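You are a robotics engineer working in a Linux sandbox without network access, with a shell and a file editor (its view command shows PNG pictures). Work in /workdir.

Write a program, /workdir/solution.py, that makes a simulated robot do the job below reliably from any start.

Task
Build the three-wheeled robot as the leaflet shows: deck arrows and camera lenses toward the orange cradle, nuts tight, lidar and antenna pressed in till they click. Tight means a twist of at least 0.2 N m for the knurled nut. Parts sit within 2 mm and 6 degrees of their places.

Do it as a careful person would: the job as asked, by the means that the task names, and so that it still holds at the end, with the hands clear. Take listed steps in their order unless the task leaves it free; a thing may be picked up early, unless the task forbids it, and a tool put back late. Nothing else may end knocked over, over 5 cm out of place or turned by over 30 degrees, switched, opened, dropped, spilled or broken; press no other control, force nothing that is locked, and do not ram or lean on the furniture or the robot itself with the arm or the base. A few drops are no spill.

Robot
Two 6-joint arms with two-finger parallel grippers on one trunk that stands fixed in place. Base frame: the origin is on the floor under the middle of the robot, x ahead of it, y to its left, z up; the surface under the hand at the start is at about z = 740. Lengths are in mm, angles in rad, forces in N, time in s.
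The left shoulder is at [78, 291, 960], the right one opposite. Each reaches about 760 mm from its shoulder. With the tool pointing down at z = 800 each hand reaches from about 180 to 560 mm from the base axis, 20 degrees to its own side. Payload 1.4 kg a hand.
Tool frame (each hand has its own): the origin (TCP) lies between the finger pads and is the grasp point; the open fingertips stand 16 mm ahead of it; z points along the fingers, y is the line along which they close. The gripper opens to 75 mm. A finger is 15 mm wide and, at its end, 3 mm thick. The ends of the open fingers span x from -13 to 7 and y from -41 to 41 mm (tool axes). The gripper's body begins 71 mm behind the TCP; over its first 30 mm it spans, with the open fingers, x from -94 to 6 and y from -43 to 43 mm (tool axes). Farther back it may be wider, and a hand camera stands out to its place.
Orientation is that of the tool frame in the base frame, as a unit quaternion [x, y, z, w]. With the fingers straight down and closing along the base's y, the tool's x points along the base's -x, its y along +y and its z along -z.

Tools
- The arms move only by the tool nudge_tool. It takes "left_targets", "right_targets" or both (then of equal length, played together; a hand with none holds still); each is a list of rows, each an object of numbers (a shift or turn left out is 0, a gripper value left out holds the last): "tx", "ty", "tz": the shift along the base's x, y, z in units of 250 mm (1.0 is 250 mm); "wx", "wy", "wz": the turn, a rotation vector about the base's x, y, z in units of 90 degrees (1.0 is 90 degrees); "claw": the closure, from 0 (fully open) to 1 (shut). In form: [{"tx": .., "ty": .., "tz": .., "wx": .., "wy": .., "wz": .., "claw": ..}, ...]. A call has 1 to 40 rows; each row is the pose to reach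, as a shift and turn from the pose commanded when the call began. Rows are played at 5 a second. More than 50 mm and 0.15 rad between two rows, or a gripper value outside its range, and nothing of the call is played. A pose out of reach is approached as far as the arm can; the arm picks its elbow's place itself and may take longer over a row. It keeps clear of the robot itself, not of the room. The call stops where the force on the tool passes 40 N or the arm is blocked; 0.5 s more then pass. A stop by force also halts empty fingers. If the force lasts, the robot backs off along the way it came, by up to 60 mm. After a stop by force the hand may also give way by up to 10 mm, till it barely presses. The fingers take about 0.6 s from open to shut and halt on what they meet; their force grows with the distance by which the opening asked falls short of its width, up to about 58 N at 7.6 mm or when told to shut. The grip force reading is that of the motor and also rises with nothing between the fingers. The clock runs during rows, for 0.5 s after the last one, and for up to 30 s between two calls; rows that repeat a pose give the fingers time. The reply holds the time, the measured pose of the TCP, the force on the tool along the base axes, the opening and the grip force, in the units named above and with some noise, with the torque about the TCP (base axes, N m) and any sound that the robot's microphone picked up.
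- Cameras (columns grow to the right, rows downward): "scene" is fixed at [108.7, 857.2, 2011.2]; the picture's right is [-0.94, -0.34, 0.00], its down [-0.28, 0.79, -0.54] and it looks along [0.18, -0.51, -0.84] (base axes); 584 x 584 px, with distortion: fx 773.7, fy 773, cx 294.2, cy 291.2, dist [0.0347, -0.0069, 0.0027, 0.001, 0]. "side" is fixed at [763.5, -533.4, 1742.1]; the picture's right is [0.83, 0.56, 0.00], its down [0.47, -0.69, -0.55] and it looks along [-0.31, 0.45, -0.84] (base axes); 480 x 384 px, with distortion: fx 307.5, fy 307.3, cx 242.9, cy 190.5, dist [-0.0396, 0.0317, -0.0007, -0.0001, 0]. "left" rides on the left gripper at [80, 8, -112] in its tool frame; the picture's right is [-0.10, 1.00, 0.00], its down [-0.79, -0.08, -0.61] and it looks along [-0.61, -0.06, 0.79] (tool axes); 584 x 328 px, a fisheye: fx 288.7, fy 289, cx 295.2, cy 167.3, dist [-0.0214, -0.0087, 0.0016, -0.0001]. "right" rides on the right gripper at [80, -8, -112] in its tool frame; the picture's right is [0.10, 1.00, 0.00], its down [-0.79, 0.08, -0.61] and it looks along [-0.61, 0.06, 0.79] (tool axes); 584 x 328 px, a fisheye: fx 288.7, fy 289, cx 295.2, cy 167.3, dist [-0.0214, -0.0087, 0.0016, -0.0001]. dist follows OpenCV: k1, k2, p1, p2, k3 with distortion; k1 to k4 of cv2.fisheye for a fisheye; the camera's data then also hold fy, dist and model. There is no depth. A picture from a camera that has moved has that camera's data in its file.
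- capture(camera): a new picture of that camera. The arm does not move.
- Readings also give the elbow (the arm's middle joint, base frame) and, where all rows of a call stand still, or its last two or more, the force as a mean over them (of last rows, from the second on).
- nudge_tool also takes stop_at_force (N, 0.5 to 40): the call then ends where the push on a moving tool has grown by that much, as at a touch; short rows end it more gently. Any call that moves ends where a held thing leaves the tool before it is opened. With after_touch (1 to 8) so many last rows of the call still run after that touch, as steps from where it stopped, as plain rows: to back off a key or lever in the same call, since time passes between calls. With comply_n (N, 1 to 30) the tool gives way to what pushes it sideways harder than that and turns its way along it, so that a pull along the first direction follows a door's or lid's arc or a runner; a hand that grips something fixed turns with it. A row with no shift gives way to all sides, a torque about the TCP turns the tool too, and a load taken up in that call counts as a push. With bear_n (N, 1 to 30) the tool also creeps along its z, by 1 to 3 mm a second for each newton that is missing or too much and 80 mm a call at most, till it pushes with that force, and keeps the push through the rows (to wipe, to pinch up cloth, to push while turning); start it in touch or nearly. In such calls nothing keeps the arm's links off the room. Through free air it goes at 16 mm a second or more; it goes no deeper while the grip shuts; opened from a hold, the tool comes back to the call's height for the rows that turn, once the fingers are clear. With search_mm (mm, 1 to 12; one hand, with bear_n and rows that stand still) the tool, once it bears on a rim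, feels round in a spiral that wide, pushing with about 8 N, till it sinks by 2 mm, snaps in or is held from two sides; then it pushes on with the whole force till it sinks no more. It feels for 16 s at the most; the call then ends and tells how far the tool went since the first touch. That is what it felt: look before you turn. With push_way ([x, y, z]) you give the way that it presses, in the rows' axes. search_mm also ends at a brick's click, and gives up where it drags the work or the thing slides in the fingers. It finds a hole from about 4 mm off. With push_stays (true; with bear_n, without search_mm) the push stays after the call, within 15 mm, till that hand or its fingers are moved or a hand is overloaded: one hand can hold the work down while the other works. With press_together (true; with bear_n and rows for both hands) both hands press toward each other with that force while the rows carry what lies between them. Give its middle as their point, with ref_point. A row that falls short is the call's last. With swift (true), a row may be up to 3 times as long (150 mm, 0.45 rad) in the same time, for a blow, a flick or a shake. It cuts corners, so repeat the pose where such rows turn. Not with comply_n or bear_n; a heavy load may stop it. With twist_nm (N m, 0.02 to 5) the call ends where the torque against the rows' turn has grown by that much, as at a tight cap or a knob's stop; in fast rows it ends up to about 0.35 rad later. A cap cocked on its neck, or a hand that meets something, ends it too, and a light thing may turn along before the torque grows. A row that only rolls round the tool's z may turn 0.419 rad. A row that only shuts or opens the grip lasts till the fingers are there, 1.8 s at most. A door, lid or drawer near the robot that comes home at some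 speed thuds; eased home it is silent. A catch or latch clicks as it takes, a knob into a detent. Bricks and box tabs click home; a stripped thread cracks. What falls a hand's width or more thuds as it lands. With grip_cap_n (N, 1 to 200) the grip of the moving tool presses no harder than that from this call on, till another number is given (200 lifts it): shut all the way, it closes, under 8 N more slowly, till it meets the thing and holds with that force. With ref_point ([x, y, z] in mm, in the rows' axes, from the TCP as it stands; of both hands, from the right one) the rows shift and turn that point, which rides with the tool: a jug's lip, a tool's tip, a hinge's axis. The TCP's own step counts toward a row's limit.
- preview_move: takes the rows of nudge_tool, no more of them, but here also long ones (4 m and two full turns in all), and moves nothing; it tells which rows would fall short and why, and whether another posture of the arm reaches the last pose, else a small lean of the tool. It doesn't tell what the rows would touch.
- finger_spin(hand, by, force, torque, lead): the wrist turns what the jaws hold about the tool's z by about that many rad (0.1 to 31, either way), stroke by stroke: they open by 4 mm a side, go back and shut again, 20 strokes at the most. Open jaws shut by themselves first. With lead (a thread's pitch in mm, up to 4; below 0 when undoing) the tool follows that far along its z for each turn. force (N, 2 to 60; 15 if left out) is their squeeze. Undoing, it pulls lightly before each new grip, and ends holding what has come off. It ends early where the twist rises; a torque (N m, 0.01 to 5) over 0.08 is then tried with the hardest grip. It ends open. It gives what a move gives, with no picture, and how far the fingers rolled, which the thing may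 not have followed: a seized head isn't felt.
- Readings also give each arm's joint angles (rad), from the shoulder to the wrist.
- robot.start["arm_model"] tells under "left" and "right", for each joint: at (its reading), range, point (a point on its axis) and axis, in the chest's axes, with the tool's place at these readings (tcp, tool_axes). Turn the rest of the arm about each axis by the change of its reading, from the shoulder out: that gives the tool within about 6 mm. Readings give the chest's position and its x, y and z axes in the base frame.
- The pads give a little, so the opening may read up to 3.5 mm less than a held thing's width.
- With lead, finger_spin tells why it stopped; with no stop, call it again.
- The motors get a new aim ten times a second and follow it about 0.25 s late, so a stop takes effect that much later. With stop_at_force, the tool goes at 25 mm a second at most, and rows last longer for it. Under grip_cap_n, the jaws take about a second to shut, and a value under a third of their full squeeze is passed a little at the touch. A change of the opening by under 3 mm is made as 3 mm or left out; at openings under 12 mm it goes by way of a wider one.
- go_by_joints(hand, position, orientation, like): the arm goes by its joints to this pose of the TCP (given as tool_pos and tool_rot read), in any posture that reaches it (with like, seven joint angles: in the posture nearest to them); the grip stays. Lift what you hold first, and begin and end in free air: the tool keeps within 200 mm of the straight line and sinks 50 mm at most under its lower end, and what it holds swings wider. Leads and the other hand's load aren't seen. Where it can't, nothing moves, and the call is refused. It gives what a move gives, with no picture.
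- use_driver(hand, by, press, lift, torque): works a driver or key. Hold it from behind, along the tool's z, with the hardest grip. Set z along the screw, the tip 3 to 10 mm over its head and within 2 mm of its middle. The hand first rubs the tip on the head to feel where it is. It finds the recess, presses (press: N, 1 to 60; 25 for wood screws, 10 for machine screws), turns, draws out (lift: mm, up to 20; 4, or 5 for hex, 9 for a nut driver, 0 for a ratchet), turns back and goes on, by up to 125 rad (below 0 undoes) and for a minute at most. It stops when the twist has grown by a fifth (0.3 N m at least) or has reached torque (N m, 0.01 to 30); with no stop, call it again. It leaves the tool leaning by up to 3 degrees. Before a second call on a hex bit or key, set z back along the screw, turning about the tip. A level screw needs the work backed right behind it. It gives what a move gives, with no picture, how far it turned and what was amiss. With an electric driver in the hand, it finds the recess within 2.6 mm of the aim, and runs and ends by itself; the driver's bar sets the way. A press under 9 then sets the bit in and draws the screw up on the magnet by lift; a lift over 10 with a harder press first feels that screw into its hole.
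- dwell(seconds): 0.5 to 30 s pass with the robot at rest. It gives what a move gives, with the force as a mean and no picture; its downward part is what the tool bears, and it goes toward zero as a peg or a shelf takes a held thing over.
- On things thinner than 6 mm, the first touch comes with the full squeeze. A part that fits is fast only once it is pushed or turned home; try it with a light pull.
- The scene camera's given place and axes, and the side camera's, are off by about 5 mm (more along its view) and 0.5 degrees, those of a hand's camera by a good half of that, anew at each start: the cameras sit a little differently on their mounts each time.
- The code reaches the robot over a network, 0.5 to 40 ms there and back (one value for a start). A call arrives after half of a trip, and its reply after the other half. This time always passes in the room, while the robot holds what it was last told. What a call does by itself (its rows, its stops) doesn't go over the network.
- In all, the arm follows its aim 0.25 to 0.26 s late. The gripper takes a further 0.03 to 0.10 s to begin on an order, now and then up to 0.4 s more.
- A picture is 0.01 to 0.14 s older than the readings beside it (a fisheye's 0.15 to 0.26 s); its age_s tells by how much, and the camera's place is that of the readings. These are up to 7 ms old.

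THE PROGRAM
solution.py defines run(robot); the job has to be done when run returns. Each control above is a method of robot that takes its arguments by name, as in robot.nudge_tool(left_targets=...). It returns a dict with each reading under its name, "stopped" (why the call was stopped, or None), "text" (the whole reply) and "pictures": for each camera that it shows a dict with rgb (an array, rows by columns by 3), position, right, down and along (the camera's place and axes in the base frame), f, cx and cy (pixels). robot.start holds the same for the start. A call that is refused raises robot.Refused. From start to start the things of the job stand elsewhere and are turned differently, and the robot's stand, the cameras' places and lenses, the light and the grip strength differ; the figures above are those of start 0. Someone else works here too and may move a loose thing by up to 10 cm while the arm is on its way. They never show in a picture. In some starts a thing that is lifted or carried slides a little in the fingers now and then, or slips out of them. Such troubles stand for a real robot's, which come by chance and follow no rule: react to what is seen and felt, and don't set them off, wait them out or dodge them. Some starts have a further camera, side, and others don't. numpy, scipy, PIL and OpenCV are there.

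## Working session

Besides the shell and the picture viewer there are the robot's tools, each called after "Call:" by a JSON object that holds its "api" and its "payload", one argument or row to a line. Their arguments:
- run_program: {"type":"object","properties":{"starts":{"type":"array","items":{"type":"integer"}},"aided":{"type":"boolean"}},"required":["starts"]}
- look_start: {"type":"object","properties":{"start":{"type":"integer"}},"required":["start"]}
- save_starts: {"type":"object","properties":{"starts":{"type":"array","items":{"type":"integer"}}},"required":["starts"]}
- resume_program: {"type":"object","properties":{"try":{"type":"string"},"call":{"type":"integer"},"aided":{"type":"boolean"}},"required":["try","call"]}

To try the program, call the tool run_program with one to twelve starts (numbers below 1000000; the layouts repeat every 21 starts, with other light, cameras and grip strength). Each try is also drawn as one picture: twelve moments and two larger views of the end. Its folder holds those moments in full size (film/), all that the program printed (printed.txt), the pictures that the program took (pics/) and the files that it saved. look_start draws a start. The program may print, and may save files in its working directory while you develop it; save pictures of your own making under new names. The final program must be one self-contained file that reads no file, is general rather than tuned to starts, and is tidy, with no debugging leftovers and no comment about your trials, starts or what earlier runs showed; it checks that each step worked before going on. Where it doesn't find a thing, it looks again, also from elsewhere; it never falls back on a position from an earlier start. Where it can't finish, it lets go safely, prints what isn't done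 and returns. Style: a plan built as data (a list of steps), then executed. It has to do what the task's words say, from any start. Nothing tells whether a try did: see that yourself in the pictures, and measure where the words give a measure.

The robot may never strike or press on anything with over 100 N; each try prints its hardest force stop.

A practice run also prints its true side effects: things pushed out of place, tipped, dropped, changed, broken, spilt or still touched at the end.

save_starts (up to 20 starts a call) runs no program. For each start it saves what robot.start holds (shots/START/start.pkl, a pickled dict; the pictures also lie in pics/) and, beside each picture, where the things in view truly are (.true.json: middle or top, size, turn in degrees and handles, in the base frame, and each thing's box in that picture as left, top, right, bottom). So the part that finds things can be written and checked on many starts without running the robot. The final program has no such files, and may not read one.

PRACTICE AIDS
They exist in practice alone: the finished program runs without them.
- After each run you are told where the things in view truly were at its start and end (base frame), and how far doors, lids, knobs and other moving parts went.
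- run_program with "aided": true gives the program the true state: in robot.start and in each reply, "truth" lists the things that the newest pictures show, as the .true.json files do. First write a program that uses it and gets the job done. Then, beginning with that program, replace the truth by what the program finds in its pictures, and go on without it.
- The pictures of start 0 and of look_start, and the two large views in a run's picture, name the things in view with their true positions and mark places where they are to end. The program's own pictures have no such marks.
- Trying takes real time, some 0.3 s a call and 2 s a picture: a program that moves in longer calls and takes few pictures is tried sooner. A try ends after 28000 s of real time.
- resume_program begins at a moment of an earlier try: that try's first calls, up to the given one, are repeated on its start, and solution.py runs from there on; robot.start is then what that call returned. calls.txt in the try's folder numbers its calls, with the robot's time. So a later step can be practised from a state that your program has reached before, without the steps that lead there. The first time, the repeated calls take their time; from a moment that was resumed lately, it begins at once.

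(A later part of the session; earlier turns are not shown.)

```bash
cd /workdir && cat src/j_hands.py
```

```text
# ---------------------------------------------------------------- handling

DECKS = ("lower", "upper")
WEIGHTS = {"drive": 1.4, "battery": 1.2, "lower": 0.9, "upper": 0.8, "lidar": 0.8, "computer": 0.5, "stereo": 0.5, "nut": 0.4}
NUT_WIDTH, LEAD, TIGHT, BIT = 26.2, 1 / (2 * np.pi), 0.26, radians(18)
FORCES = (5, 11, 17, 23, 28, 32, 35)
SNUG, LOOSE = spread(0.8, 0.8, 0.6, 1.2, 1.2, 1.5), spread(1.5, 1.5, 4, 3, 3, 3)
SLIDES = spread(0.5, 0.1, 0.5, 0.3, 1.2, 0.3), spread(2.5, 0.3, 2.5, 1.5, 5, 1.5), spread(7, 1, 7, 3, 18, 3)


def outline(half_x, half_y, z=0):
    return np.array([(x, y, z) for x in (-half_x, half_x) for y in (-half_y, half_y)])


def circle(radius, z=0, turns=ROUND):
    return carry(turns, [(-radius, 0, z)])[:, 0]


# The points with which a part meets its seat, and how much lower than the last the first of them is held on the way in.
# A part that goes over a stud leans the other way.
FEET = {"drive": (outline(13.5, 17.5, -14.5), 3.6), "battery": (outline(17.6, 35.5), 3.6), "computer": (outline(16.5, 27.6), 3.2),
        "stereo": (outline(11.3, 32.3), 3.2), "lidar": (circle(9), 1.2), "antenna": (circle(3.2, -8), 0.5),
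        "short": (circle(3, -15), -0.5), "long": (circle(3, -25), -0.5), "nut": (circle(3), -0.4),
        **{kind: (circle(STUD_OUT, 0, THIRDS), 2.0) for kind in DECKS}}


@dataclass
class Step:
    """One part and its seat: a frame on the base part, and how far above it the part begins to engage."""
    kind: str
    base: str
    frame: np.ndarray
    entry: float
    drops: tuple = (0,)
    finish: str = "rest"
    catch: float = 3.8


def right(miss):
    """Whether a part that is this far from its seat counts as sitting in it."""
    return norm(miss[:2]) < 1.7 and miss[2] > -1.7 and norm(miss[3:]) < radians(4.5)


class Hands:
    """Picks parts up, sets them down and seats them."""

    def __init__(self, eyes):
        self.eyes, self.rig, self.sight, self.planner = eyes, eyes.rig, eyes.sight, Planner(eyes.rig)

    def tool_for(self, body, frame):
        """The pose of the tool that puts the part that it holds at this frame."""
        return frame @ inverse(self.sight.belief.values[body])

    def spare(self, arm, body, tool, width, most):
        """The opening that leaves the fingers as much room beside the part as beside all else."""
        openings = np.minimum(width + 2 * np.arange(3.5, most + 0.1, 0.5), OPEN)
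        postures, space = arm.joints_for(np.array([backed(tool, height) for height in (0, 12, 25)])), Space(arm, skip=[body])
        room = [min(space.gaps(arm.balls(postures, opening, loaded=False), floor=1).min() + 1.5, (opening - width) / 2)
                for opening in openings]
        return openings[np.argmax(room)]

    def overlap(self, body, tool):
        """How far the fingertips reach down beside the part."""
        skin = carry(self.sight.where(body), body.shape.skin)
        tips = carry(tool, [(-5, 0, 15), (7, 0, 15)])
        return skin[norm((skin - tips[0])[:, :2], axis=1) < 30, 2].max(initial=0) - tips[:, 2].min()

    def reach(self, arm, body, grasp, width):
        """Brings the open fingers down beside the part; tells whether it stayed where it was meanwhile."""
        def goal():
            return self.sight.where(body) @ grasp

        opening = self.spare(arm, body, goal(), width, 8)
        travel(arm, arm.joints_for(backed(goal(), HOVER)), opening)
        if not self.eyes.check(self.eyes.shoot(arm.hand), body):
            return False
        spare = (opening - width) / 2
        weights = np.diag(1 / np.array([2, min(2, spare / 3), 3, 0.04, 0.06, 0.04])) @ twist_axes(goal()).T
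        above = np.clip(self.overlap(body, goal()) + 6, 10, HOVER - 8)
        arm.follow(arm.line(backed(goal(), above)), pace=20)
        if not self.eyes.check(self.eyes.shoot(arm.hand), body):
            return False
        arm.settle(backed(goal(), above), weights, 4)
        arm.follow(arm.line(goal(), 5), pace=10, touching=True)
        note("pick miss", twist_between(arm.tool, goal()) @ twist_axes(goal()) * np.repeat([1, 57.3], 3), "above", above, "opening", opening)  #dbg
        arm.settle(goal(), np.diag(1 / np.array([2.5, 2.5, 2.2, 0.05, 0.07, 0.05])) @ twist_axes(goal()).T, 3, touching=True)
        if norm(twist_between(arm.tool, goal())[:3]) > 5.5:
            raise Trouble(f"the fingers do not get down beside the {body.name}")
        return True

    def pick(self, body, move):
        """Grips the part; tells whether it stayed where it was till then."""
        arm = move.arm
        if not self.reach(arm, body, move.grasp, move.width):
            return False
        arm.relax()
        arm.grip(0)
        note("gripped", arm.opening, move.width, self.rig.reply[arm.hand + "_gripper_force"])  #dbg
        if not max(SHUT, move.width - 4.5) < arm.opening < move.width + 2.5:
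            raise Trouble(f"the fingers do not hold the {body.name} as meant")
        self.sight.attach(body, arm.hand, move.grasp)
        arm.friction.weigh(WEIGHTS.get(body.kind, 0.2))
        return True

    def let_go(self, arm, rise, cov):
        body = arm.load
        opening = self.spare(arm, body, arm.tool, arm.opening, 5)
        arm.relax()
        self.sight.release(body, cov)
        arm.friction.weigh(0)
        arm.grip(opening)
        arm.rise(max(rise, self.overlap(body, arm.tool) + 8))

    def set_down(self, arm, frame):
        body = arm.load
        travel(arm, arm.joints_for(shift(z=HOVER) @ self.tool_for(body, frame)))
        self.see(arm, [arm.hand])
        arm.follow(arm.line(shift(z=6) @ self.tool_for(body, frame)), pace=20)
        arm.follow(arm.line(shift(z=-4) @ self.tool_for(body, frame), 4), pace=5, touching=True)
        note("set down", twist_between(self.sight.where(body), frame) * np.repeat([1, 57.3], 3))  #dbg
        self.let_go(arm, HOVER, spread(2, 2, 2, 3, 3, 3))
        self.eyes.check(self.eyes.shoot(arm.hand), body)

    def drag(self, body, whim):
        """Draws a part that no grasp reaches nearer over the bench, and finds it again."""
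        if not (haul := self.planner.haul(body, whim)):
            self.eyes.relocate([body])
            raise Trouble(f"no hand gets hold of the {body.name}")
        arm, pinch, width, way = haul
        if self.reach(arm, body, pinch, width):
            opening = arm.opening
            arm.relax()
            arm.grip(0)
            note("pinched", arm.opening, width)  #dbg
            if arm.opening > SHUT:
                arm.follow(arm.line(pose(at=way) @ arm.tool), pace=15, touching=True)
                self.sight.nudge([body], way * (1, 1, 0), np.zeros((6, 6)))
                arm.relax()
            arm.grip(opening)
            arm.rise(HOVER)
            self.eyes.relocate([body])

    # ---- seating

    def seat_frame(self, step):
        return self.sight.where(self.eyes.parts(step.base)[0]) @ step.frame

    def seat_frames(self, step):
        """All frames at which the part may be let go, and what each costs."""
        turns, drops = KINDS[step.kind].turns, np.array(step.drops)
        return (shift(z=drops)[:, None] @ self.seat_frame(step) @ turns).reshape(-1, 4, 4), np.repeat(drops / 24, len(turns))

    def miss(self, body, step):
        """The twist from the part to its seat, turns that don't matter aside."""
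        frame, seat, turns = self.sight.where(body), self.seat_frame(step), KINDS[step.kind].turns
        if len(turns) < len(ROUND):
            return min((twist_between(frame, goal) for goal in seat @ turns), key=lambda twist: norm(twist[3:]))
        axis = frame[:3, 2] * (np.sign(frame[2, 2]) if len(turns) > len(ROUND) else 1)
        lean = np.cross(axis, seat[:3, 2])
        return np.r_[seat[:3, 3] - frame[:3, 3], unit(lean) * np.arctan2(norm(lean), axis @ seat[:3, 2])]

    def aligned(self, body, step, height, twist=np.zeros(6)):
        """The pose of the tool that holds the part square over its seat, this far up, but for a twist about its foot."""
        seat, foot = twisted(self.sight.where(body), self.miss(body, step)), self.foot(body, step)
        return self.tool_for(body, twisted(shift(z=height) @ seat, twist_at(self.sight.where(body)[:3, 3] - foot) @ twist))

    def foot(self, body, step):
        return self.sight.where(body)[:3, 3] + UP * FEET[step.kind][0][0, 2]

    def height(self, body, step):
        return -self.miss(body, step)[2]

    def engaged(self, body, step):
        """Whether the part is in its seat or on its stud, if not all the way down."""
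        miss = self.miss(body, step)
        return norm(miss[:2]) < 4 and -4 < -miss[2] < step.entry - 2 and norm(miss[3:]) < radians(10)

    def lean(self, step, way):
        """The turn that dips the part's leading corner, so that it finds the seat first and stops at its far wall."""
        feet, dip = FEET[step.kind]
        feet = (feet * (1, 1, 0)) @ self.seat_frame(step)[:3, :3].T
        slope = np.linalg.pinv(feet)[:, (feet @ way).argmax()]
        return np.cross(UP, slope) * dip / np.ptp(feet @ slope)

    def watch(self, arm, step, way):
        """Brings the other hand's camera to where it sees the seat from another side; gives the cameras to look with."""
        other, target = self.rig.other(arm), carry(self.seat_frame(step), (0, 0, step.entry + SHAPES[step.kind].corners[:, 2].min()))
        view = self.sight.where(self.eyes.album[-1])[:3, 2] * (1, 1, 0)
        try:
            space = Space.beside(other, way)
            other.follow(Space.beside(other).route(space.viewpoint(target, 190, 330, 32, unlike=[unit(view)])))
            return arm.hand, other.hand
        except Trouble:
            return arm.hand,

    def see(self, arm, cameras):
        """Measures the part that the hand holds with these cameras; it has slid only if that fits clearly better."""
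        if arm.opening < SHUT:
            raise Trouble(f"the {arm.load.name} has slipped out of the fingers")
        sight, body, pictures, trials = self.sight, arm.load, [self.eyes.shoot(camera) for camera in cameras], []
        prior = sight.belief
        for doubt, order in itertools.product(SLIDES, itertools.permutations(pictures)):
            sight.belief = prior.copy()
            sight.loosen_grip(body, doubt)
            shares = [sight.fit(picture, body, 0.42) for picture in order]
            slid = norm(carry(sight.belief.values[body] - prior.values[body], body.shape.corners), axis=1).mean()
            trials.append((np.mean([max(share, 0.3) for share in shares if share is not None] or [1]) - min(slid / 35, 0.25), sight.belief))
            note("  see", shares, slid, trials[-1][0])  #dbg
            if trials[-1][0] > 0.75 + 0.1 * (len(cameras) == 1):
                break
        sight.belief = max(trials, key=lambda trial: trial[0])[1]

    def approach(self, arm, step, cameras):
        """Brings the part just over its seat and a little short of it, moving outward last."""
        body, out = arm.load, arm.outward(self.seat_frame(step)[:3, 3])
        lean, level = self.lean(step, out), step.entry + abs(FEET[step.kind][1]) / 2 + 3
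        for _ in range(3):
            if not np.isfinite(arm.strain(arm.joints_for(self.aligned(body, step, level, np.r_[3 * out, lean])))):
                lean = 0.6 * lean
        for _ in range(3):
            arm.follow(arm.line(self.aligned(body, step, level + 5, np.r_[-5 * out, lean])), pace=10)
            note("hover", self.state(arm, step))  #dbg
            if self.height(body, step) > level:
                break
        self.see(arm, cameras)
        goal = self.aligned(body, step, level, np.r_[-1.5 * out, lean])
        arm.follow(arm.line(goal), pace=6)
        span = norm(FEET[step.kind][0][0, :2]) * (len(KINDS[step.kind].turns) < len(ROUND))
        weights = np.vstack([np.r_[np.cross(UP, out), 0, 0, 0] / 2, np.r_[0, 0, 0, out] / 0.025, np.r_[0, 0, 0, UP] * span / 0.45])
        arm.settle(goal, weights @ twist_at(self.foot(body, step) - arm.tool[:3, 3]), 3, usable=(0, 4, 5))
        note("approach", self.state(arm, step), "lean", np.degrees(lean))  #dbg

    def state(self, arm, step):  #dbg
        m, out = self.miss(arm.load, step), arm.outward(self.seat_frame(step)[:3, 3])  #dbg
        m = -twist_at(self.foot(arm.load, step) - self.sight.where(arm.load)[:3, 3]) @ m  #dbg
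        return np.r_[m[:3] @ out, m[:3] @ np.cross(UP, out), m[2] - step.entry, np.degrees(m[3:])]  #dbg

    def rub(self, arm, step, level, depth, advance):
        """Rubs the part from side to side under a light push, and outward, till it sinks this deep under the level it rides on."""
        body, foot = arm.load, self.foot(arm.load, step)
        out, slopes = arm.outward(foot), arm.jacobian(foot)
        side = np.cross(UP, out)
        ways = np.array([np.r_[out, 0, 0, 0], np.r_[side, 0, 0, 0], np.r_[UP, 0, 0, 0], np.r_[0, 0, 0, UP]]) @ slopes
        outward, across, about = np.zeros((3, 6))
        outward[1:3], across[0] = np.linalg.solve(ways[[0, 2], 1:3], (1, 0)), 1 / ways[1, 0]
        about[[0, 5]] = np.linalg.solve(ways[[1, 3]][:, [0, 5]], (0, 1)) * (step.kind in DECKS)

        def off():
            miss = twist_at(self.foot(body, step) - self.sight.where(body)[:3, 3]) @ self.miss(body, step)
            return -miss[:3] @ out, -miss[:3] @ side

        press, clicks = arm.friction.lag(arm.joints, 1)[1] + radians(0.45), self.rig.clicks
        aim = arm.reading + arm.friction.lag(arm.joints, np.array([0, 0, -0.8 * bool(advance), 0, 0, 0]))
        aim += slopes[2] * -2 / 1000 / STIFFNESS - off()[1] * across
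        swing, last, heights = 7, off(), [self.height(body, step)]
        for count in range(24):
            aloft = bool(advance) and heights[-1] > level + 0.5
            if aloft and count > 3 and heights[-3] - heights[-1] < 0.5:
                level, aloft, press = heights[-1], False, press - radians(0.24)
            press += radians(0.12) * (aloft and count > 0)
            fall = np.clip(heights[-1] - level - 0.5, 0, 6) if aloft else 1.5 * (heights[-1] < step.entry - 1.8)
            aim[1] = arm.reading[1] + press + fall / -ways[2, 1]
            aim += outward * advance * (np.clip(-2.5 - last[0], 0, 2) + (not aloft))
            arm.send([aim + (-1) ** count * swing * across + (-1) ** (count // 2) * radians(2) * about * (not aloft)], pace=4)
            now = off()
            heights.append(self.height(body, step))
            note("  rub", count, self.state(arm, step), "swing", swing, "lag", np.degrees(arm.aim - arm.reading))  #dbg
            if heights[-1] < level - depth or self.rig.clicks > clicks:
                return norm(now) < 5
            if now[0] > 3 or not advance and count > 4:
                break
            swing, last = np.clip(swing + 0.4 * (5.5 - abs(now[1] - last[1])) * (count > 0), 4, 15), now
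        return False

    def insert(self, arm, step, move):
        """Carries the part over its seat and gets it started there; gives the cameras that see this."""
        body, drop = arm.load, (move.target - self.seat_frame(step))[2, 3]
        way = arm.joints_for(shift(z=np.linspace(step.entry + 14 - drop, 0, 4)) @ self.tool_for(body, move.target))
        if not np.isfinite(way).all():
            raise Trouble(f"the {body.name} is not held so that it reaches its seat")
        travel(arm, way[0])
        self.see(arm, [arm.hand])
        cameras = self.watch(arm, step, way[1:])
        for attempt in range(4):
            self.approach(arm, step, cameras)
            caught = self.rub(arm, step, step.entry, step.catch, 0.6)
            self.eyes.jostle(0.3, 0.5)
            if caught:
                return cameras
            self.see(arm, cameras); note("missed", self.state(arm, step))  #dbg
            arm.follow(arm.line(shift(z=step.entry + 8 - self.height(body, step)) @ arm.tool), pace=8, touching=True)
            self.see(arm, cameras)
        raise Trouble(f"the {body.name} does not go into its seat")

    def lower(self, arm, step, height):
        """Straightens the part and slides it down its seat to this height."""
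        body = arm.load
        for attempt in range(3):
            arm.follow(arm.line(self.aligned(body, step, height - 4), 6), pace=8, touching=True)
            note("down", self.state(arm, step), self.height(body, step), "to", height)  #dbg
            if self.height(body, step) < height + 2.5 or self.rub(arm, step, height + 2.5, 0, 0):
                return

    def centre(self, arm, step, cameras, clicks):
        """Takes the part off the walls of its pocket, in which it has some play, and presses it home if it sits tight."""
        body = arm.load
        self.see(arm, cameras)
        note("centre", self.miss(body, step) * np.repeat([1, 57.3], 3))  #dbg
        high = self.height(body, step) > 1.2
        if norm(self.miss(body, step)[:2]) > 1.1:
            weights = np.diag(1 / np.array([1.2, 1.2, 2.5, 0.04, 0.04, 0.04])) @ twist_at(self.foot(body, step) - arm.tool[:3, 3])
            arm.settle(self.aligned(body, step, 1.8), weights, 6, touching=True)
            note("centred", self.miss(body, step) * np.repeat([1, 57.3], 3))  #dbg
        for forces in (FORCES[:2], FORCES[1:4], FORCES[2:6]):
            if high:
                self.press(arm, self.foot(body, step), clicks, forces)
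                cameras = [arm.hand]
                self.see(arm, cameras)
                high = self.height(body, step) > 1.5
                note("pressed", self.miss(body, step) * np.repeat([1, 57.3], 3))  #dbg
        return cameras

    def press(self, arm, point, clicks, forces=FORCES):
        """Pushes straight down at this point, harder and harder, till there have been more than so many clicks."""
        park(self.rig.other(arm))
        push = arm.give(point)
        start = arm.reading + arm.friction.lag(arm.joints, np.sign(push) * (abs(push) > 2e-4))
        for force in forces:
            if self.rig.clicks == clicks:
                arm.send([start + push * force] * 2, pace=20)
                note("press", force, arm.tool[:3, 3], "F", self.rig.reply[arm.hand + "_force"], self.rig.reply[arm.hand + "_ft_torque"], "lag", np.degrees(arm.aim - arm.reading), self.rig.clicks - clicks)  #dbg
        arm.send([start], pace=35)

    def push(self, arm, body, clicks):
        """Presses on the part's top with the tips of the shut fingers."""
        arm.grip(0)
        top = carry(self.sight.where(body), (0, 0, body.shape.corners[:, 2].max()))
        tool = pose(arm.tool[:3, :3], top) @ shift(-1, 0, -15)
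        arm.follow(arm.line(shift(z=8) @ tool), pace=15)
        arm.follow(arm.line(shift(z=-4) @ tool, 4), pace=6, touching=True)
        self.press(arm, top, clicks)
        arm.rise(HOVER)

    def screw(self, body, step):
        """Turns the nut down stroke by stroke with a light grip, near the end bit by bit, and tightens it once it bears."""
        arm, first, span = self.planner.stroke(body, self.seat_frame(step))
        angle, idle = span / 2, [0.08]

        def tools(angles):
            return pose(at=self.sight.where(body)[:3, 3]) @ turn("z", -np.array(angles)) @ first

        def swing(end, opening):
            """Turns the hand round the nut to this angle; gives the twist that is felt there."""
            nonlocal angle
            angles, angle = np.linspace(angle, end, int(abs(end - angle) / BIT + 1.8)), end
            arm.swing(arm.joints_for(tools(angles)), opening)
            note("  swing", np.degrees(end), "h", self.height(body, step), "M", self.rig.reply[arm.hand + "_ft_torque"], arm.opening, self.rig.reply[arm.hand + "_gripper_force"], "lag", np.degrees(arm.aim - arm.reading), "off", twist_between(tools(end), arm.tool)[:3] @ (turn("z", -end) @ pose(np.c_[np.cross(first[:3, 1], UP), first[:3, 1], UP]))[:3, :3])  #dbg
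            return self.rig.reply[arm.hand + "_ft_torque"][2]

        def probe(opening):
            """The twist after one short stroke. The soft arm and pads limit it, so that it cannot strip the thread."""
            swing((span - BIT) / 2, wide)
            arm.grip(opening)
            return swing((span + BIT) / 2, opening)

        def tighten():
            """Tells whether the nut withstands the twist asked for, twice running, under a firmer and firmer grip."""
            empty, twists = probe(wide), [0]
            for squeeze in (4.5, 6, 8, 8, 8, 8):
                twists.append(probe(NUT_WIDTH - squeeze) - empty)
                note("tighten", twists[-1])  #dbg
                if min(twists[-2:]) > TIGHT or twists[-1] < 0.1:
                    break
            arm.relax()
            arm.grip(wide)
            return np.mean(sorted(twists)[-2:]) > TIGHT - 0.03 and twists[-1] > 0.2

        park(self.rig.other(arm))
        note("stroke", arm.hand, np.degrees(span), "lean", np.degrees(np.arccos(-first[2, 2])), (inverse(first) @ (0, 0, 11.65, 1))[:3], np.degrees(arm.joints_for(tools([0, span]))).round().tolist())  #dbg
        if not self.reach(arm, body, inverse(self.sight.where(body)) @ tools(angle), NUT_WIDTH):
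            raise Trouble(f"the {body.name} is not on its stud")
        wide, bears = arm.opening, self.height(body, step) < 0.7
        for count in range(int(8.5 / LEAD / span) + 4):
            if bears and tighten():
                break
            swing(0, wide)
            if count % 3 == 2:
                self.eyes.jostle(0.2, 0.4)
                self.sight.fit(self.eyes.shoot(arm.hand), body, 0.4)
                note("height", self.height(body, step))  #dbg
            bears = False
            while angle < span - 0.1 and not bears:
                height = self.height(body, step)
                turned = min(max((height - 0.6) / LEAD, 2 * BIT), span - angle)
                twist = swing(angle + turned, NUT_WIDTH - 2.4)
                self.sight.nudge([body], -0.9 * LEAD * turned * UP, spread(0.01, 0.01, 0.1, 0.01, 0.01, 0.01))
                idle += [twist] * int(height > 1)
                bears = twist > np.median(idle) + 0.1 + 0.06 * (height > 2)
            bears |= self.height(body, step) < -0.9
        else:
            raise Trouble(f"the {body.name} does not get tight")
        arm.rise(HOVER)
        self.eyes.jostle(0.7, 1.5)
        self.verify(body, step, [arm.hand])

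    def verify(self, body, step, cameras, height=0):
        """Checks by eye, if need be from more sides, that the part sits in its seat or this far up on it."""
        sight, eyes = self.sight, self.eyes
        seat = inverse(self.seat_frame(step)) @ shift(z=height) @ twisted(sight.where(body), self.miss(body, step))
        pictures, body.seated = [eyes.shoot(camera) for camera in cameras], False

        def trial(prior, doubt):
            """The belief, the share of edges found and the miss, when the part may be this far from its place."""
            sight.belief = prior.copy()
            sight.tie(body, eyes.parts(step.base)[0], self.seat_frame(step) @ seat, doubt)
            areas = np.array([sight.presence(picture, body)[1] for picture in pictures])
            shares = [(sight.fit(pictures[k], body, 0.3), areas[k] ** 0.5) for k in np.argsort(-areas) if areas[k] > 170]
            shares, weights = np.array([found for found in shares if found[0] is not None] or [(0, 1)]).T
            return sight.belief, np.average(shares, weights=weights), self.miss(body, step) + np.r_[height * UP, 0, 0, 0]

        for looks in range(3):
            if looks:
                target, views = carry(self.seat_frame(step), body.shape.middle), [sight.where(old)[:3, 2] for old in pictures]
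                pictures.append(eyes.look(eyes.nearest_arm(target), target, 170, 300, 40, unlike=unit(np.array(views) * (1, 1, 0))))
            prior = sight.belief
            (snug, share, miss), (loose, best, far) = (trial(prior, doubt) for doubt in (SNUG, (1 + looks) ** 2 * LOOSE))
            note("verify", share, miss * np.repeat([1, 57.3], 3), best, far * np.repeat([1, 57.3], 3))  #dbg
            if share > 0.42 and right(miss) and (share > best - 0.08 or right(far)):
                sight.belief, body.seated = snug, not height
                return
            sight.belief = prior
        sight.belief = loose
        if best < 0.4:
            eyes.relocate([body])
        raise Trouble(f"the {body.name} does not sit right")

    # ---- whole steps

    def candidates(self, step):
        """The loose parts of the step's kind, the nearest to the seat first."""
        bodies = [body for body in self.eyes.parts(step.kind) if not body.seated]
        if not bodies:
            self.eyes.survey()
            raise Trouble(f"the {KINDS[step.kind].name} was not to be seen")
        return sorted(bodies, key=lambda body: norm((self.sight.where(body) - self.seat_frame(step))[:3, 3]))

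    def advance(self, step, clicks, whim):
        """Makes the next move toward the step's end; tells whether that is reached."""
        self.eyes.keep(0)
        self.eyes.hints = {step.kind: shift(z=np.arange(0, step.entry + 3, 3)) @ self.seat_frame(step)}
        bodies = self.candidates(step)
        body, engaged = bodies[0], self.engaged(bodies[0], step)
        if step.kind == "stereo" and body not in self.eyes.faced:
            self.eyes.face(body)
            return False
        if engaged and step.finish == "screw":
            self.screw(body, step)
            return True
        if engaged and right(self.miss(body, step)) and (step.finish in ("rest", "centre") or self.rig.clicks > clicks):
            self.verify(body, step, [])
            return True
        for body in bodies[:1] if engaged else bodies:
            if move := self.planner.plan(body, *self.seat_frames(step), step.entry + 14, whim):
                break
        else:
            self.drag(body, whim)
            return False
        note("move", move.arm.hand, move.width, move.final, move.target[:3, 3], np.degrees(move.arm.joints_for(self.sight.where(body) @ move.grasp)), np.degrees(move.arm.joints_for(move.target @ move.grasp)))  #dbg
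        arm, cameras, drop = move.arm, [move.arm.hand], (move.target - self.seat_frame(step))[2, 3]
        if not self.pick(body, move):
            return False
        if not engaged:
            arm.rise(HOVER, pace=15)
            self.see(arm, [arm.hand])
            if not move.final:
                self.set_down(arm, move.target)
                return False
            cameras = self.insert(arm, step, move)
        if step.finish != "screw":
            self.lower(arm, step, drop)
        if step.finish == "centre":
            cameras = self.centre(arm, step, cameras, clicks)
        if step.finish == "press":
            self.press(arm, self.foot(body, step), clicks)
        self.let_go(arm, max(step.entry + 12 - drop, 30), np.zeros((6, 6)))
        if step.finish == "push" and self.rig.clicks == clicks:
            self.push(arm, body, clicks)
        if step.finish in ("press", "push"):
            if self.rig.clicks == clicks:
                raise Trouble(f"the {body.name} does not click")
            cameras = [arm.hand]
        self.verify(body, step, cameras, drop * (step.finish == "screw"))
        if step.finish == "screw":
            self.screw(body, step)
        return True

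    def recover(self, step):
        """Leaves both hands empty and in free air, and every part's place known."""
        for arm in sorted(self.rig.arms.values(), key=lambda arm: bool(arm.load)):
            body = arm.load
            arm.reset()
            if body:
                arm.grip(0)
            if body and arm.opening > SHUT and self.engaged(body, step):
                self.let_go(arm, step.entry + 12, spread(1, 1, 3, 2, 2, 2))
            elif body and arm.opening > SHUT:
                if Space(arm).clearance(arm.joints[None])[0] < 20:
                    arm.rise(HOVER, pace=15)
                self.see(arm, [arm.hand])
                self.set_down(arm, self.planner.spot_for(arm))
            elif body:
                self.sight.release(body, spread(3, 3, 3, 5, 5, 5))
                arm.friction.weigh(0)
                arm.rise(HOVER)
                self.eyes.relocate([body])
            else:
                if Space(arm).clearance(arm.joints[None])[0] < 12:
                    arm.grip(min(arm.opening + 8, OPEN))
                    arm.rise(HOVER)
                with suppress(Trouble):
                    park(arm)

    def place(self, step):
        """Takes a part of the step's kind to its seat, if need be in several moves and after mishaps."""
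        clicks, mishaps, sound = self.rig.clicks, 0, True
        for _ in range(16):
            try:
                if not sound:
                    self.recover(step)
                sound = True
                if self.advance(step, clicks, min(mishaps, 3)):
                    return
            except (Trouble, self.rig.robot.Refused) as trouble:
                print(f"Trying again: {trouble}.")
                note("TROUBLE", trouble)  #dbg
                mishaps, sound = mishaps + 1, False
                if mishaps > globals().get("MAX_MISHAPS", 99): break  #dbg
        raise Trouble(f"the {KINDS[step.kind].name} could not be fitted")
```

```bash
cd /workdir && cat src/i_grasps.py src/k_plan.py src/g_space.py
```

```text
# ---------------------------------------------------------------- grasps and moves

HOVER, DETOUR, GRAZE = 45.0, 2.5, -2.0
ACROSS = turn("z", np.pi / 2)
PAD = np.array([(4.9, 13.3), (-3.6, 13.3), (-22, -8), (4.9, -8)])
LOW_BALLS = np.array([(82, 0, -115, 18), (5, 0, 14.5, 1.5), (-3, 0, 14.5, 1.5), (-85, 0, -66, 14), (-44, 0, -165, 35)])
PINCHES = turn("y", np.pi - radians(np.arange(42, 63, 2))) @ shift(4.6, 0, -14.3)

# Pairs of faces that the pads can take: the frame between them, whose y is the line of closing, then their
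# distance and their half sizes along x and z. A cylinder is touched along a line, so one half size is 0.
HANDLES = {
    "drive": [(np.eye(4), 35.1, 13.5, 14.4),
              *((shift(29.2) @ turn("x", radians(roll)), 51.2, 9.5, 0) for roll in range(-36, 37, 9))],
    "short": [(np.eye(4), 14, 0, 15)],
    "long": [(np.eye(4), 14, 0, 25)],
    "lower": [(shift(-8.1, 0, 10) @ ACROSS, 42.4, 39, 6), (shift(52.1, 0, 7.5) @ ACROSS, 40.4, 31, 3.5),
              (shift(52.1, 0, 7.5), 62.4, 20, 3.5), *((shift(-8.1, y, 10), 2.3, 12, 6) for y in (-38.1, 38.1))],
    "upper": [*((shift(z=10.5) @ way, 37, 0, 6.5) for way in ROUND[:12]), (shift(57.9, 0, 7.5) @ ACROSS, 30.3, 36, 3.5)],
    "nut": [(shift(z=11.65), 26.2, 0, 5.3)],
    "battery": [(shift(z=15) @ ACROSS, 35.3, 35.5, 15), (shift(z=15), 71, 17.6, 15)],
    "computer": [(shift(z=8.35) @ ACROSS, 33, 27.6, 8.35), (shift(z=8.35), 55.2, 16.5, 8.35)],
    "stereo": [(shift(z=14) @ ACROSS, 22.6, 14, 14), (shift(z=14), 64.6, 11.3, 14)],
    "lidar": [(shift(z=32.8), 46.2, 0, 10.5)],
    "antenna": [(shift(z=48), 8.3, 0, 20)],
}


class Grasps:
    """The tool poses, in a part's frame, at which the pads hold it firmly and nothing else of the hand touches it."""

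    def __init__(self, kind):
        shape, found, pad = SHAPES[kind], [], ConvexHull(PAD).equations
        leans = turn("y", np.pi + radians(np.arange(-135, 136, 7.5)))
        for frame, width, half_x, half_z in HANDLES[kind]:
            face = np.array([(x, 0, z) for x in np.arange(-half_x, half_x + 0.1, 1.5) for z in np.arange(-half_z, half_z + 0.1, 0.5)])
            heights = np.linspace(-half_z, half_z, 2 * int(half_z / 6) + 3) if half_z else [0]
            anchors = [(0, 0, z) for z in heights] + [(x, 0, half_z / 2) for x in (5 - half_x, half_x - 5) if half_x > 15]
            depths = shift(z=[-4.5, -8, -11.5] if half_x * half_z == 0 else [-7.5, -11])[:, None, None, None]
            tools = (pose(at=anchors)[:, None, None] @ leans[:, None] @ HALF_TURNS @ depths).reshape(-1, 4, 4)
            points = carry(inverse(tools), face)[..., ::2]
            touch = (points @ pad[:, :2].T + pad[:, 2] < 0).all(-1)[..., None]
            count = touch.sum(1) + 1e-6
            middle = (points * touch).sum(1) / count
            extent = np.sqrt(((points - middle[:, None]) ** 2 * touch).sum((1, 2)) / count[:, 0])
            tools = frame @ tools
            balls = placed(tools, hand_balls("left", width + 5))
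            gap = (shape.distance(balls[..., :3].reshape(-1, 3)).reshape(len(tools), -1) - balls[..., 3]).min(1)
            lever = norm(tools[:, :3, 3] + 7 * tools[:, :3, 2] - shape.middle, axis=1)
            cost = ((3.5 / np.maximum(extent, 0.1)) ** 2 + (lever / 40) ** 2 + (max(width - 55, 0) / 9) ** 2
                    + 2 * (width < 6) + 2 * abs(frame[2, 1]) + 0.7 * (half_z == 0))
            found += [(tools[k], width, cost[k]) for k in np.flatnonzero((extent > 1.9) & (gap > 0.5))]
        tools, widths, costs = (np.array(column) for column in zip(*found))
        signs = ((KINDS[kind].turns[:, None] @ tools) * np.sqrt(np.arange(2, 18)).reshape(4, 4)).sum((2, 3)).min(0)
        unlike = np.unique(signs.round(5), return_index=True)[1]
        self.tools, self.widths, self.costs = tools[unlike], widths[unlike], costs[unlike]


@dataclass
class Move:
    """One pick and one put of a part: at its seat if final, else on the bench."""
    arm: Arm
    grasp: np.ndarray
    width: float
    target: np.ndarray
    final: bool
    cost: float


class Planner:
    """Chooses hand and grasp for taking a part to its seat, or to a spot on the bench from which that is easier."""

    def __init__(self, rig):
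        self.rig, self.sight, self.grasps = rig, rig.sight, {kind: Grasps(kind) for kind in HANDLES}

    def costs(self, body, frames, grasps, widths, rise=HOVER, careful=True, stretch=8):
        """For each arm, part frame and grasp, how awkward it is to come down on the part from that far above."""
        tools = frames[:, None] @ grasps
        low = (tools[..., 2, :] @ np.c_[LOW_BALLS[:, :3], np.ones(len(LOW_BALLS))].T - LOW_BALLS[:, 3]).min(-1)
        index = np.nonzero((low > BENCH + GRAZE) & (tools[..., 2, 2] < 0.05) & (abs(tools[..., 2, 1]) < 0.7))
        costs = np.full((2, *tools.shape[:2]), np.inf)
        for arm, cost in zip(self.rig.arms.values(), costs):
            ends = arm.joints_for(shift(z=[0, rise])[:, None] @ tools[index])
            cost[index] = arm.strain(ends).mean(0) + 0.8 * (1 + tools[index][:, 2, 2]) + 2 * tools[index][:, 2, 1] ** 2
            cost[index] += stretch * np.maximum(1.05 - np.nan_to_num(ends[..., 2]).min(0), 0) ** 2
            if careful:
                space, gaps = Space(arm, skip=[body]), np.where(np.isfinite(cost), FAR, GRAZE)
                for height, width in itertools.product(rise * np.linspace(0, 1, 3 + int(rise / 40)) ** 1.5, set(widths)):
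                    open_ = np.argwhere((gaps > GRAZE) & (widths == width))
                    for first in range(0, len(open_), 1000):
                        chunk = tuple(open_[first:first + 1000].T)
                        found = space.clearance(arm.joints_for(backed(tools[chunk], height)), min(width + 7, OPEN), loaded=False)
                        gaps[chunk] = np.minimum(gaps[chunk], np.nan_to_num(found, nan=GRAZE))
                cost += np.where(gaps > GRAZE, np.maximum(6 - gaps, 0) ** 2 / 14 + 8 * np.maximum(1 - gaps, 0), np.inf)
        return costs

    def spots(self, body):
        """Part frames at free places, indexed by place and heading, then by turns that don't matter; and their costs."""
        sight, shape, known = self.sight, body.shape, KINDS[body.kind]
        places = np.mgrid[215:620:13, -600:600:13, BENCH:BENCH + 1].reshape(3, -1).T + np.r_[sight.random.uniform(0, 13, 2), 0]
        if body.kind in ("lower", "upper"):
            places[:80] = carry(sight.station, DECK_RACKS.repeat(40, 0) + sight.random.uniform(-1, 1, (80, 3)) * (28, 24, 0))
        reach = norm((shape.edge_points - shape.middle)[:, :2], axis=1).max()
        disc = np.mgrid[-96:97:12, -96:97:12, 9:10].reshape(3, -1).T
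        disc = np.vstack([disc[norm(disc[:, :2], axis=1) < reach], *carry(ROUND, [(reach, 0, 9), (reach, 0, 60)])])
        balls = placed(pose(at=places), np.c_[disc, np.zeros(len(disc))])
        room = Space(self.rig.arms["left"], skip=[body]).gaps(balls, floor=1).min(1)
        room[:80] *= 2 if body.kind in ("lower", "upper") else 1
        room[~sight.on_bench(places, reach + 25)] = 0
        far = np.array([norm((places - arm_base(hand))[:, :2], axis=1) for hand in HANDS])
        chosen, free = [], room > 6.5
        for distance in [far.max(0), *far] * 6:
            if free.any():
                chosen.append(np.where(free, abs(distance - 400) / 10 - np.minimum(room, 25), np.inf).argmin())
                free &= norm(places - places[chosen[-1]], axis=1) > 30 + 3 * len(chosen)
        stance = known.stances[0] @ shift(*-shape.middle)
        stance = shift(z=-carry(stance, shape.corners)[:, 2].min()) @ stance
        headings = UPRIGHT if len(known.turns) >= len(ROUND) else ROUND[:len(ROUND) // len(known.turns)]
        frames = pose(at=places[chosen])[:, None, None] @ headings[:, None] @ stance @ known.turns
        return frames.reshape(-1, len(known.turns), 4, 4), np.repeat(np.maximum(25 - room[chosen], 0) / 15, len(headings))

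    def plan(self, body, seats, seat_costs, rise, whim):
        """The first move of the cheapest way to any of these seat frames; None if the part cannot be taken where it is.

        The costs of the picks are blurred by the whim, so that a further try is not the same as the last.
        """
        grasps, turns = self.grasps[body.kind], KINDS[body.kind].turns
        picks = self.costs(body, self.sight.where(body) @ turns, grasps.tools, grasps.widths)
        picks += whim * self.sight.random.random(picks.shape) + whim * self.sight.random.random((2, 1, 1))
        puts = self.costs(body, seats, grasps.tools, grasps.widths, rise, stretch=50) + seat_costs[:, None]
        ranks = [(costs.min((0, 1)) + grasps.costs) for costs in (picks, puts)]
        if not np.isfinite(ranks[0]).any():
            return None
        chosen = np.unique([np.argsort(rank)[:150] for rank in (*ranks, (picks.min(1) + puts.min(1)).min(0) + grasps.costs)])
        picks, puts, effort = picks[..., chosen], puts[..., chosen], grasps.costs[chosen]
        tools, widths = grasps.tools[chosen], grasps.widths[chosen]
        taken, seated = picks.min(1) + effort, puts.min(1)
        onward = seated
        if (taken + seated).min() >= ranks[0].min() + ranks[1].min() + DETOUR:
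            spots, spot_costs = self.spots(body)
            rests = self.costs(body, spots.reshape(-1, 4, 4), tools, widths, careful=False).reshape(2, *spots.shape[:2], len(chosen))
            checked = set()
            while len(spots):
                onward, rest = seated, rests.min(2)
                for _ in range(2):
                    values = (rest + (onward + effort)[:, None]).min((0, 2)) + spot_costs + DETOUR
                    detours = rest + values[:, None]
                    onward = np.minimum(seated, detours.min(1))
                side, grasp = np.unravel_index((taken + onward).argmin(), taken.shape)
                spot = detours[side, :, grasp].argmin()
                if spot in checked or seated[side, grasp] <= onward[side, grasp]:
                    break
                checked.add(spot)
                rests[:, spot] = self.costs(body, spots[spot], tools, widths)
        total = taken + onward
        note("plan", body.kind, "direct", (taken + seated).min(), "best", total.min(), "pick", ranks[0].min(), "seat", ranks[1].min())  #dbg
        if not np.isfinite(total).any():
            raise Trouble(f"no grasp takes the {body.name} to its place")
        side, grasp = np.unravel_index(total.argmin(), total.shape)
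        final = seated[side, grasp] <= onward[side, grasp]
        target = seats[puts[side, :, grasp].argmin()] if final else spots[spot, rests[side, spot, :, grasp].argmin()]
        spun = turns[picks[side, :, grasp].argmin()]
        return Move(self.rig.arms[HANDS[side]], spun @ tools[grasp], widths[grasp], target @ inverse(spun), final, total.min())

    def stroke(self, body, seat):
        """The arm, its first tool pose from the part's foot and the angle for a long and easy clockwise turn of the part."""
        grasps, turns = self.grasps[body.kind], np.concatenate([ROUND[::-1]] * 2)
        costs = self.costs(body, pose(at=seat[:3, 3]) @ ROUND[::-1], grasps.tools, grasps.widths + 5, 8, stretch=0)
        costs = np.tile(costs, (1, 2, 1)) + grasps.costs + np.where(grasps.tools[:, 2, 2] < -0.68, 0, 30)
        best = np.inf, None, None
        for count in range(3, 16):
            spans = sliding_window_view(costs, count, 1)
            effort = (spans.mean(-1) + 6) / (count - 1)
            side, first, grasp = np.unravel_index(effort.argmin(), effort.shape)
            if effort.min() < best[0]:
                best = effort.min(), self.rig.arms[HANDS[side]], turns[first] @ grasps.tools[grasp], (count - 1) * radians(15)
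        if best[1] is None:
            raise Trouble(f"no hand can turn the {body.name}")
        return best[1:]

    def haul(self, body, whim):
        """The arm, a pinch that bites past the part's nearer flank however askew, its width, and a free way to drag it nearer."""
        frame, tools, sizes = self.sight.where(body), [], []
        points, middle = carry(frame, body.shape.edge_points), carry(frame, body.shape.middle)
        heights = BENCH + np.maximum(np.array([0.6, 0.75, 0.9]) * np.ptp(points[:, 2]), 13)
        for heading, bite, height in itertools.product(turn("z", radians(np.arange(-90, 91, 6))), (5, 7, 9, 12, 16), heights):
            along, across = (points @ heading[:3, :2]).T
            tip = along[abs(across - (across.max() + across.min()) / 2) > np.ptp(across) / 2 - 0.7].min() + bite
            low, high = np.percentile(across[along < tip + 4], (0, 100))
            if high - low < OPEN - 7:
                tools += list(heading @ shift(tip, (low + high) / 2, height) @ PINCHES)
                sizes += [(4 * np.ceil((high - low) / 4), bite)] * len(PINCHES)
        tools, (widths, bites) = np.reshape(tools, (-1, 4, 4)), np.reshape(sizes, (-1, 2)).T
        costs = self.costs(body, UPRIGHT, tools, widths, stretch=2)[:, 0] + 120 / bites + (np.maximum(widths - 52, 0) / 7) ** 2
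        if not np.isfinite(costs).any():
            return None
        side, best = np.unravel_index((costs + whim * self.sight.random.random(costs.shape)).argmin(), costs.shape)
        arm = self.rig.arms[HANDS[side]]
        out = arm.outward(middle)
        ways = carry(turn("z", radians(np.arange(-75, 76, 15))), np.outer((-35, -55, -80), out)).reshape(-1, 3) + 2 * UP
        stages = pose(at=ways[:, None] * np.linspace(0.25, 1, 4)[:, None])
        room = Space(arm, skip=[body]).gaps(placed(stages, np.r_[middle, norm((points - middle)[:, :2], axis=1).max()][None]), floor=1)
        efforts = self.costs(body, stages.reshape(-1, 4, 4), tools[[best]], widths[[best]], 10, stretch=0)[side].reshape(len(ways), -1)
        efforts = np.minimum(efforts, 100).mean(1) + np.maximum(8 - room, 0).max((1, 2)) + ways @ out / 4
        note("haul", arm.hand, "cost", costs[side, best], "bite", bites[best], "width", widths[best], "lean", np.degrees(np.arccos(-tools[best][2, 2])), np.degrees(arm.joints_for(tools[best])), "way", ways[efforts.argmin()], efforts.min(), room[efforts.argmin()].min())  #dbg
        return arm, inverse(frame) @ tools[best], widths[best], ways[efforts.argmin()]

    def spot_for(self, arm):
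        """Where the arm can set down what it holds."""
        body = arm.load
        spots, spot_costs = self.spots(body)
        frames, grasp = spots.reshape(-1, 4, 4), inverse(self.sight.belief.values[body])
        for careful in (True, False):
            costs = self.costs(body, frames, grasp[None], np.array([arm.opening]), careful=careful)[HANDS.index(arm.hand), :, 0]
            if np.isfinite(costs).any():
                return frames[(costs + spot_costs.repeat(spots.shape[1])).argmin()]
        raise Trouble(f"there is no place to set the {body.name} down")
# ---------------------------------------------------------------- the job

PLAN = [
    *(Step("drive", "chassis", third @ shift(78, 0, 45), 11.4) for third in THIRDS),
    *(Step("short", "chassis", third @ shift(-STUD_OUT, 0, 45), 101, (0, 12, 24, 36)) for third in THIRDS),
    Step("lower", "chassis", shift(z=60), 71, (0, 10, 20)),
    Step("computer", "lower", shift(52.1, 0, 4), 7, finish="centre"),
    Step("battery", "lower", shift(-8.1, 0, 4), 12, finish="centre"),
    *(Step("long", "chassis", third @ shift(-STUD_OUT, 0, 89), 67, (0, 12, 24, 36)) for third in THIRDS),
    Step("upper", "chassis", shift(z=114), 17),
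    *(Step("nut", "chassis", third @ shift(-STUD_OUT, 0, 118), 13, (6.7,), "screw") for third in THIRDS),
    Step("antenna", "upper", shift(-30.2, 52, 12.6), 8, (2,), "press", 3),
    Step("lidar", "upper", shift(z=8.7), 8.3, (2,), "push", 3),
    Step("stereo", "upper", shift(57.9, 0, 4), 7, finish="centre"),
]


def run(robot):
    hands, todo = Hands(Eyes(Rig(robot))), list(PLAN)
    try:
        hands.eyes.calibrate()
        hands.eyes.survey()
        checkpoint(hands.eyes, "surveyed")  #dbg
        while todo:
            note("=== STEP", len(PLAN) - len(todo), todo[0].kind)  #dbg
            hands.place(todo[0])
            todo.pop(0)
            checkpoint(hands.eyes)  #dbg
    except (Trouble, robot.Refused) as trouble:
        print(f"Giving up: {trouble}.")
        with suppress(Trouble, robot.Refused):
            hands.recover(todo[0])
    for arm in hands.rig.arms.values():
        with suppress(Trouble, robot.Refused):
            park(arm)
    print("Not fitted: " + ", ".join(KINDS[step.kind].name for step in todo) if todo else "The robot is built.")
# ---------------------------------------------------------------- room to move

FAR = 45.0
PARKED = {hand: np.array([-0.45 * SIDE[hand], -0.15, 1.75, 1.2, 0, 0]) for hand in HANDS}


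class Space:
    """What one arm must keep clear of: the bench, the bodies that it does not hold, and further balls."""

    def __init__(self, arm, skip=(), balls=np.zeros((0, 4))):
        self.arm, self.balls, self.things = arm, balls, []
        for body in arm.sight.bodies:
            if body.hand != arm.hand and body not in skip:
                frame = arm.sight.where(body)
                corners = carry(frame, body.shape.corners)
                self.things.append((body.shape, inverse(frame), corners.min(0) - FAR, corners.max(0) + FAR))

    @classmethod
    def beside(cls, arm, postures=None, skip=()):
        """The space that the other arm leaves, where it is and where it is going to be."""
        other = arm.rig.other(arm)
        balls = other.balls(np.array([other.joints, *([] if postures is None else postures)]), loaded=False)
        coarse = np.concatenate([balls[:, :-11:9], balls[:, -11:]], 1)
        return cls(arm, skip, coarse.reshape(-1, 4) + (0, 0, 0, 14 if postures is None else 32))

    def gaps(self, balls, floor=None):
        """How far each ball is from everything, up to FAR."""
        flat = balls.reshape(-1, 4).astype(np.float32)
        middles, radii = flat[:, :3], flat[:, 3]
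        gaps = np.minimum(middles[:, 2] - radii - (floor or self.arm.rig.floor), FAR)
        lows, highs = (middles - radii[:, None]).T.copy(), (middles + radii[:, None]).T.copy()
        lowest, highest = lows.min(1), highs.max(1)

        def within(low, high):
            if (lowest > high).any() or (highest < low).any():
                return []
            return np.flatnonzero(((highs > low[:, None]) & (lows < high[:, None])).all(0))

        for shape, back, low, high in self.things:
            near = within(low, high)
            if len(near):
                gaps[near] = np.minimum(gaps[near], shape.distance(carry(back, middles[near])) - radii[near])
        if len(self.balls):
            reach = self.balls[:, 3:] + FAR
            near = within((self.balls[:, :3] - reach).min(0), (self.balls[:, :3] + reach).max(0))
            if len(near):
                apart = (cdist(middles[near], self.balls[:, :3]) - self.balls[:, 3]).min(1)
                gaps[near] = np.minimum(gaps[near], apart - radii[near])
        return gaps.reshape(balls.shape[:-1])

    def clearance(self, postures, opening=None, loaded=True):
        """The least gap at each posture. The robot guards its trunk by the aims that it is given, so these keep off it too."""
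        arm = self.arm
        gaps = self.gaps(arm.balls(postures, opening, loaded)).min(-1)
        aimed = tool_at(arm.hand, postures + arm.reading - arm.joints)
        near = aimed[:, 0, 3] < 350
        if near.any():
            balls = placed(aimed[near], hand_balls(arm.hand, arm.opening if opening is None else opening)[::-3])
            trunk = SHAPES["trunk"].distance(balls[..., :3].reshape(-1, 3)).reshape(len(balls), -1) - balls[..., 3]
            gaps[near] = np.minimum(gaps[near], trunk.min(1) - 12)
        return gaps

    def route(self, goal, opening=None, wanted=22):
        """Joint angles from here to the goal, straight or by way of higher postures."""
        arm, random = self.arm, self.arm.sight.random
        start = arm.joints
        ends = self.clearance(np.array([start, goal]), opening)

        def raised(joints, height):
            higher = arm.joints_for(shift(z=height) @ arm.tool_at(joints))
            return higher if np.isfinite(arm.strain(higher)) else joints - (0, height / 450, 0, 0, 0, 0)

        def drawn_in(joints, share):
            return joints + share * (np.r_[joints[0], PARKED[arm.hand][1:4], joints[4:]] - joints)

        ways = [[], *([raised(start, a), raised(goal, b)] for a, b in
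                      ((50, 50), (100, 50), (50, 100), (100, 100), (160, 100), (100, 160), (160, 160), (220, 220)))]
        ways += [[raised(start, height), drawn_in(start, share), drawn_in(goal, share), raised(goal, height)]
                 for share in (0.6, 1) for height in (50, 120)]
        ways += [[start + (aside, -0.1, 0, 0, 0, 0), drawn_in(start, 0.7) + (aside, 0, 0, 0, 0, 0), raised(goal, 100)] for aside in (-0.25, 0.25)]
        ways += [[raised(start, random.uniform(0, 120)), drawn_in((start + goal) / 2, random.random()) + random.normal(0, 0.3, 6),
                  raised(goal, random.uniform(0, 120))] for _ in range(25)]
        best, best_lack = None, np.inf
        for way in ways:
            if way and not np.isfinite(arm.strain(np.array(way))[1:-1]).all():
                continue
            corners = np.array([start, *way, goal])
            counts = (abs(np.diff(corners, axis=0)) @ (550, 550, 400, 250, 170, 110) / 25).astype(int) + 1
            path = np.vstack([np.linspace(a, b, n + 1)[1:] for a, b, n in zip(corners, corners[1:], counts)])
            places = arm.tool_at(np.vstack([start, path]))[:, :3, 3]
            run = np.cumsum(norm(np.diff(places, axis=0), axis=1))
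            needed = np.minimum(wanted, np.minimum(ends[0] + 0.25 * run, ends[1] + 0.25 * (run[-1] - run)) - 2)
            lack = (needed - self.clearance(path, opening)).max()
            if lack < best_lack:
                best, best_lack = corners[1:], lack
            if lack <= 0:
                break
        if best_lack > 0.45 * wanted:
            raise Trouble(f"the {arm.hand} arm finds no way")
        return best

    def viewpoint(self, target, near, far, slope, unlike=(), roll=None, wanted=24):
        """A posture whose camera sees the target from about this slope, and from another side than these directions."""
        arm, count = self.arm, 4000
        low, high = np.array([(-25, -25, -45, -100, 19, -16), (25, 62, 45, 100, 29, 16)])
        heading, tilt, side, rolled, up, across = radians(arm.sight.random.uniform(low, high, (count, 6))).T
        heading += np.arctan2(*(target - arm_base(arm.hand))[1::-1])
        tools = turn("z", heading) @ turn("y", np.pi - tilt) @ turn("x", side) @ turn("z", rolled)
        ways = (tools @ turn("y", -up) @ turn("x", across))[:, :3, 2]
        distance = arm.sight.random.uniform(near, far, count)
        tools[:, :3, 3] = target - ways * distance[:, None] - tools[:, :3, :3] @ (80, -8 * SIDE[arm.hand], -112)
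        postures = arm.joints_for(tools)
        cost = (arm.strain(postures) + distance / 120 + 0.2 * norm(postures - arm.joints, axis=1)
                + ((np.arcsin(-ways[:, 2]) - radians(slope)) / 0.35) ** 2)
        cost += sum(3 * (ways @ other) ** 2 for other in unlike) + (0 if roll is None else 4 * (postures[:, 5] - roll) ** 2)
        order, best, least = np.argsort(cost)[:np.isfinite(cost).sum()], None, np.inf
        for first in range(0, min(len(order), 1200), 60):
            chunk = order[first:first + 60]
            if cost[chunk[0]] > least:
                break
            lines = target - ways[chunk, None] * np.linspace(45, distance[chunk], 14).T[..., None]
            hidden = self.gaps(np.concatenate([lines, np.full(lines.shape[:2] + (1,), 6)], -1), BENCH).min(1) < 0
            total = np.where(self.clearance(postures[chunk]) > wanted, cost[chunk] + 4 * hidden, np.inf)
            if total.min() < least:
                best, least = chunk[total.argmin()], total.min()
        if best is None:
            raise Trouble(f"the {arm.hand} hand finds no place to look from")
        return postures[best]


def park(arm):
    arm.reset()
    if abs(arm.joints - PARKED[arm.hand]).max() > 0.1:
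        arm.follow(Space.beside(arm).route(PARKED[arm.hand]))


def travel(arm, goal, opening=None):
    """Takes the arm to this posture; the other one makes way if need be."""
    if not np.isfinite(goal).all():
        raise Trouble(f"the {arm.hand} arm does not reach that far")
    arm.reset()
    other, path, widest = arm.rig.other(arm), None, max(arm.opening, opening or 0)
    if Space.beside(other, goal[None]).clearance(other.joints[None])[0] > 20:
        with suppress(Trouble):
            path = Space.beside(arm).route(goal, widest)
    if path is None:
        park(other)
        path = Space.beside(arm).route(goal, widest)
    arm.follow(path, opening=opening)
```

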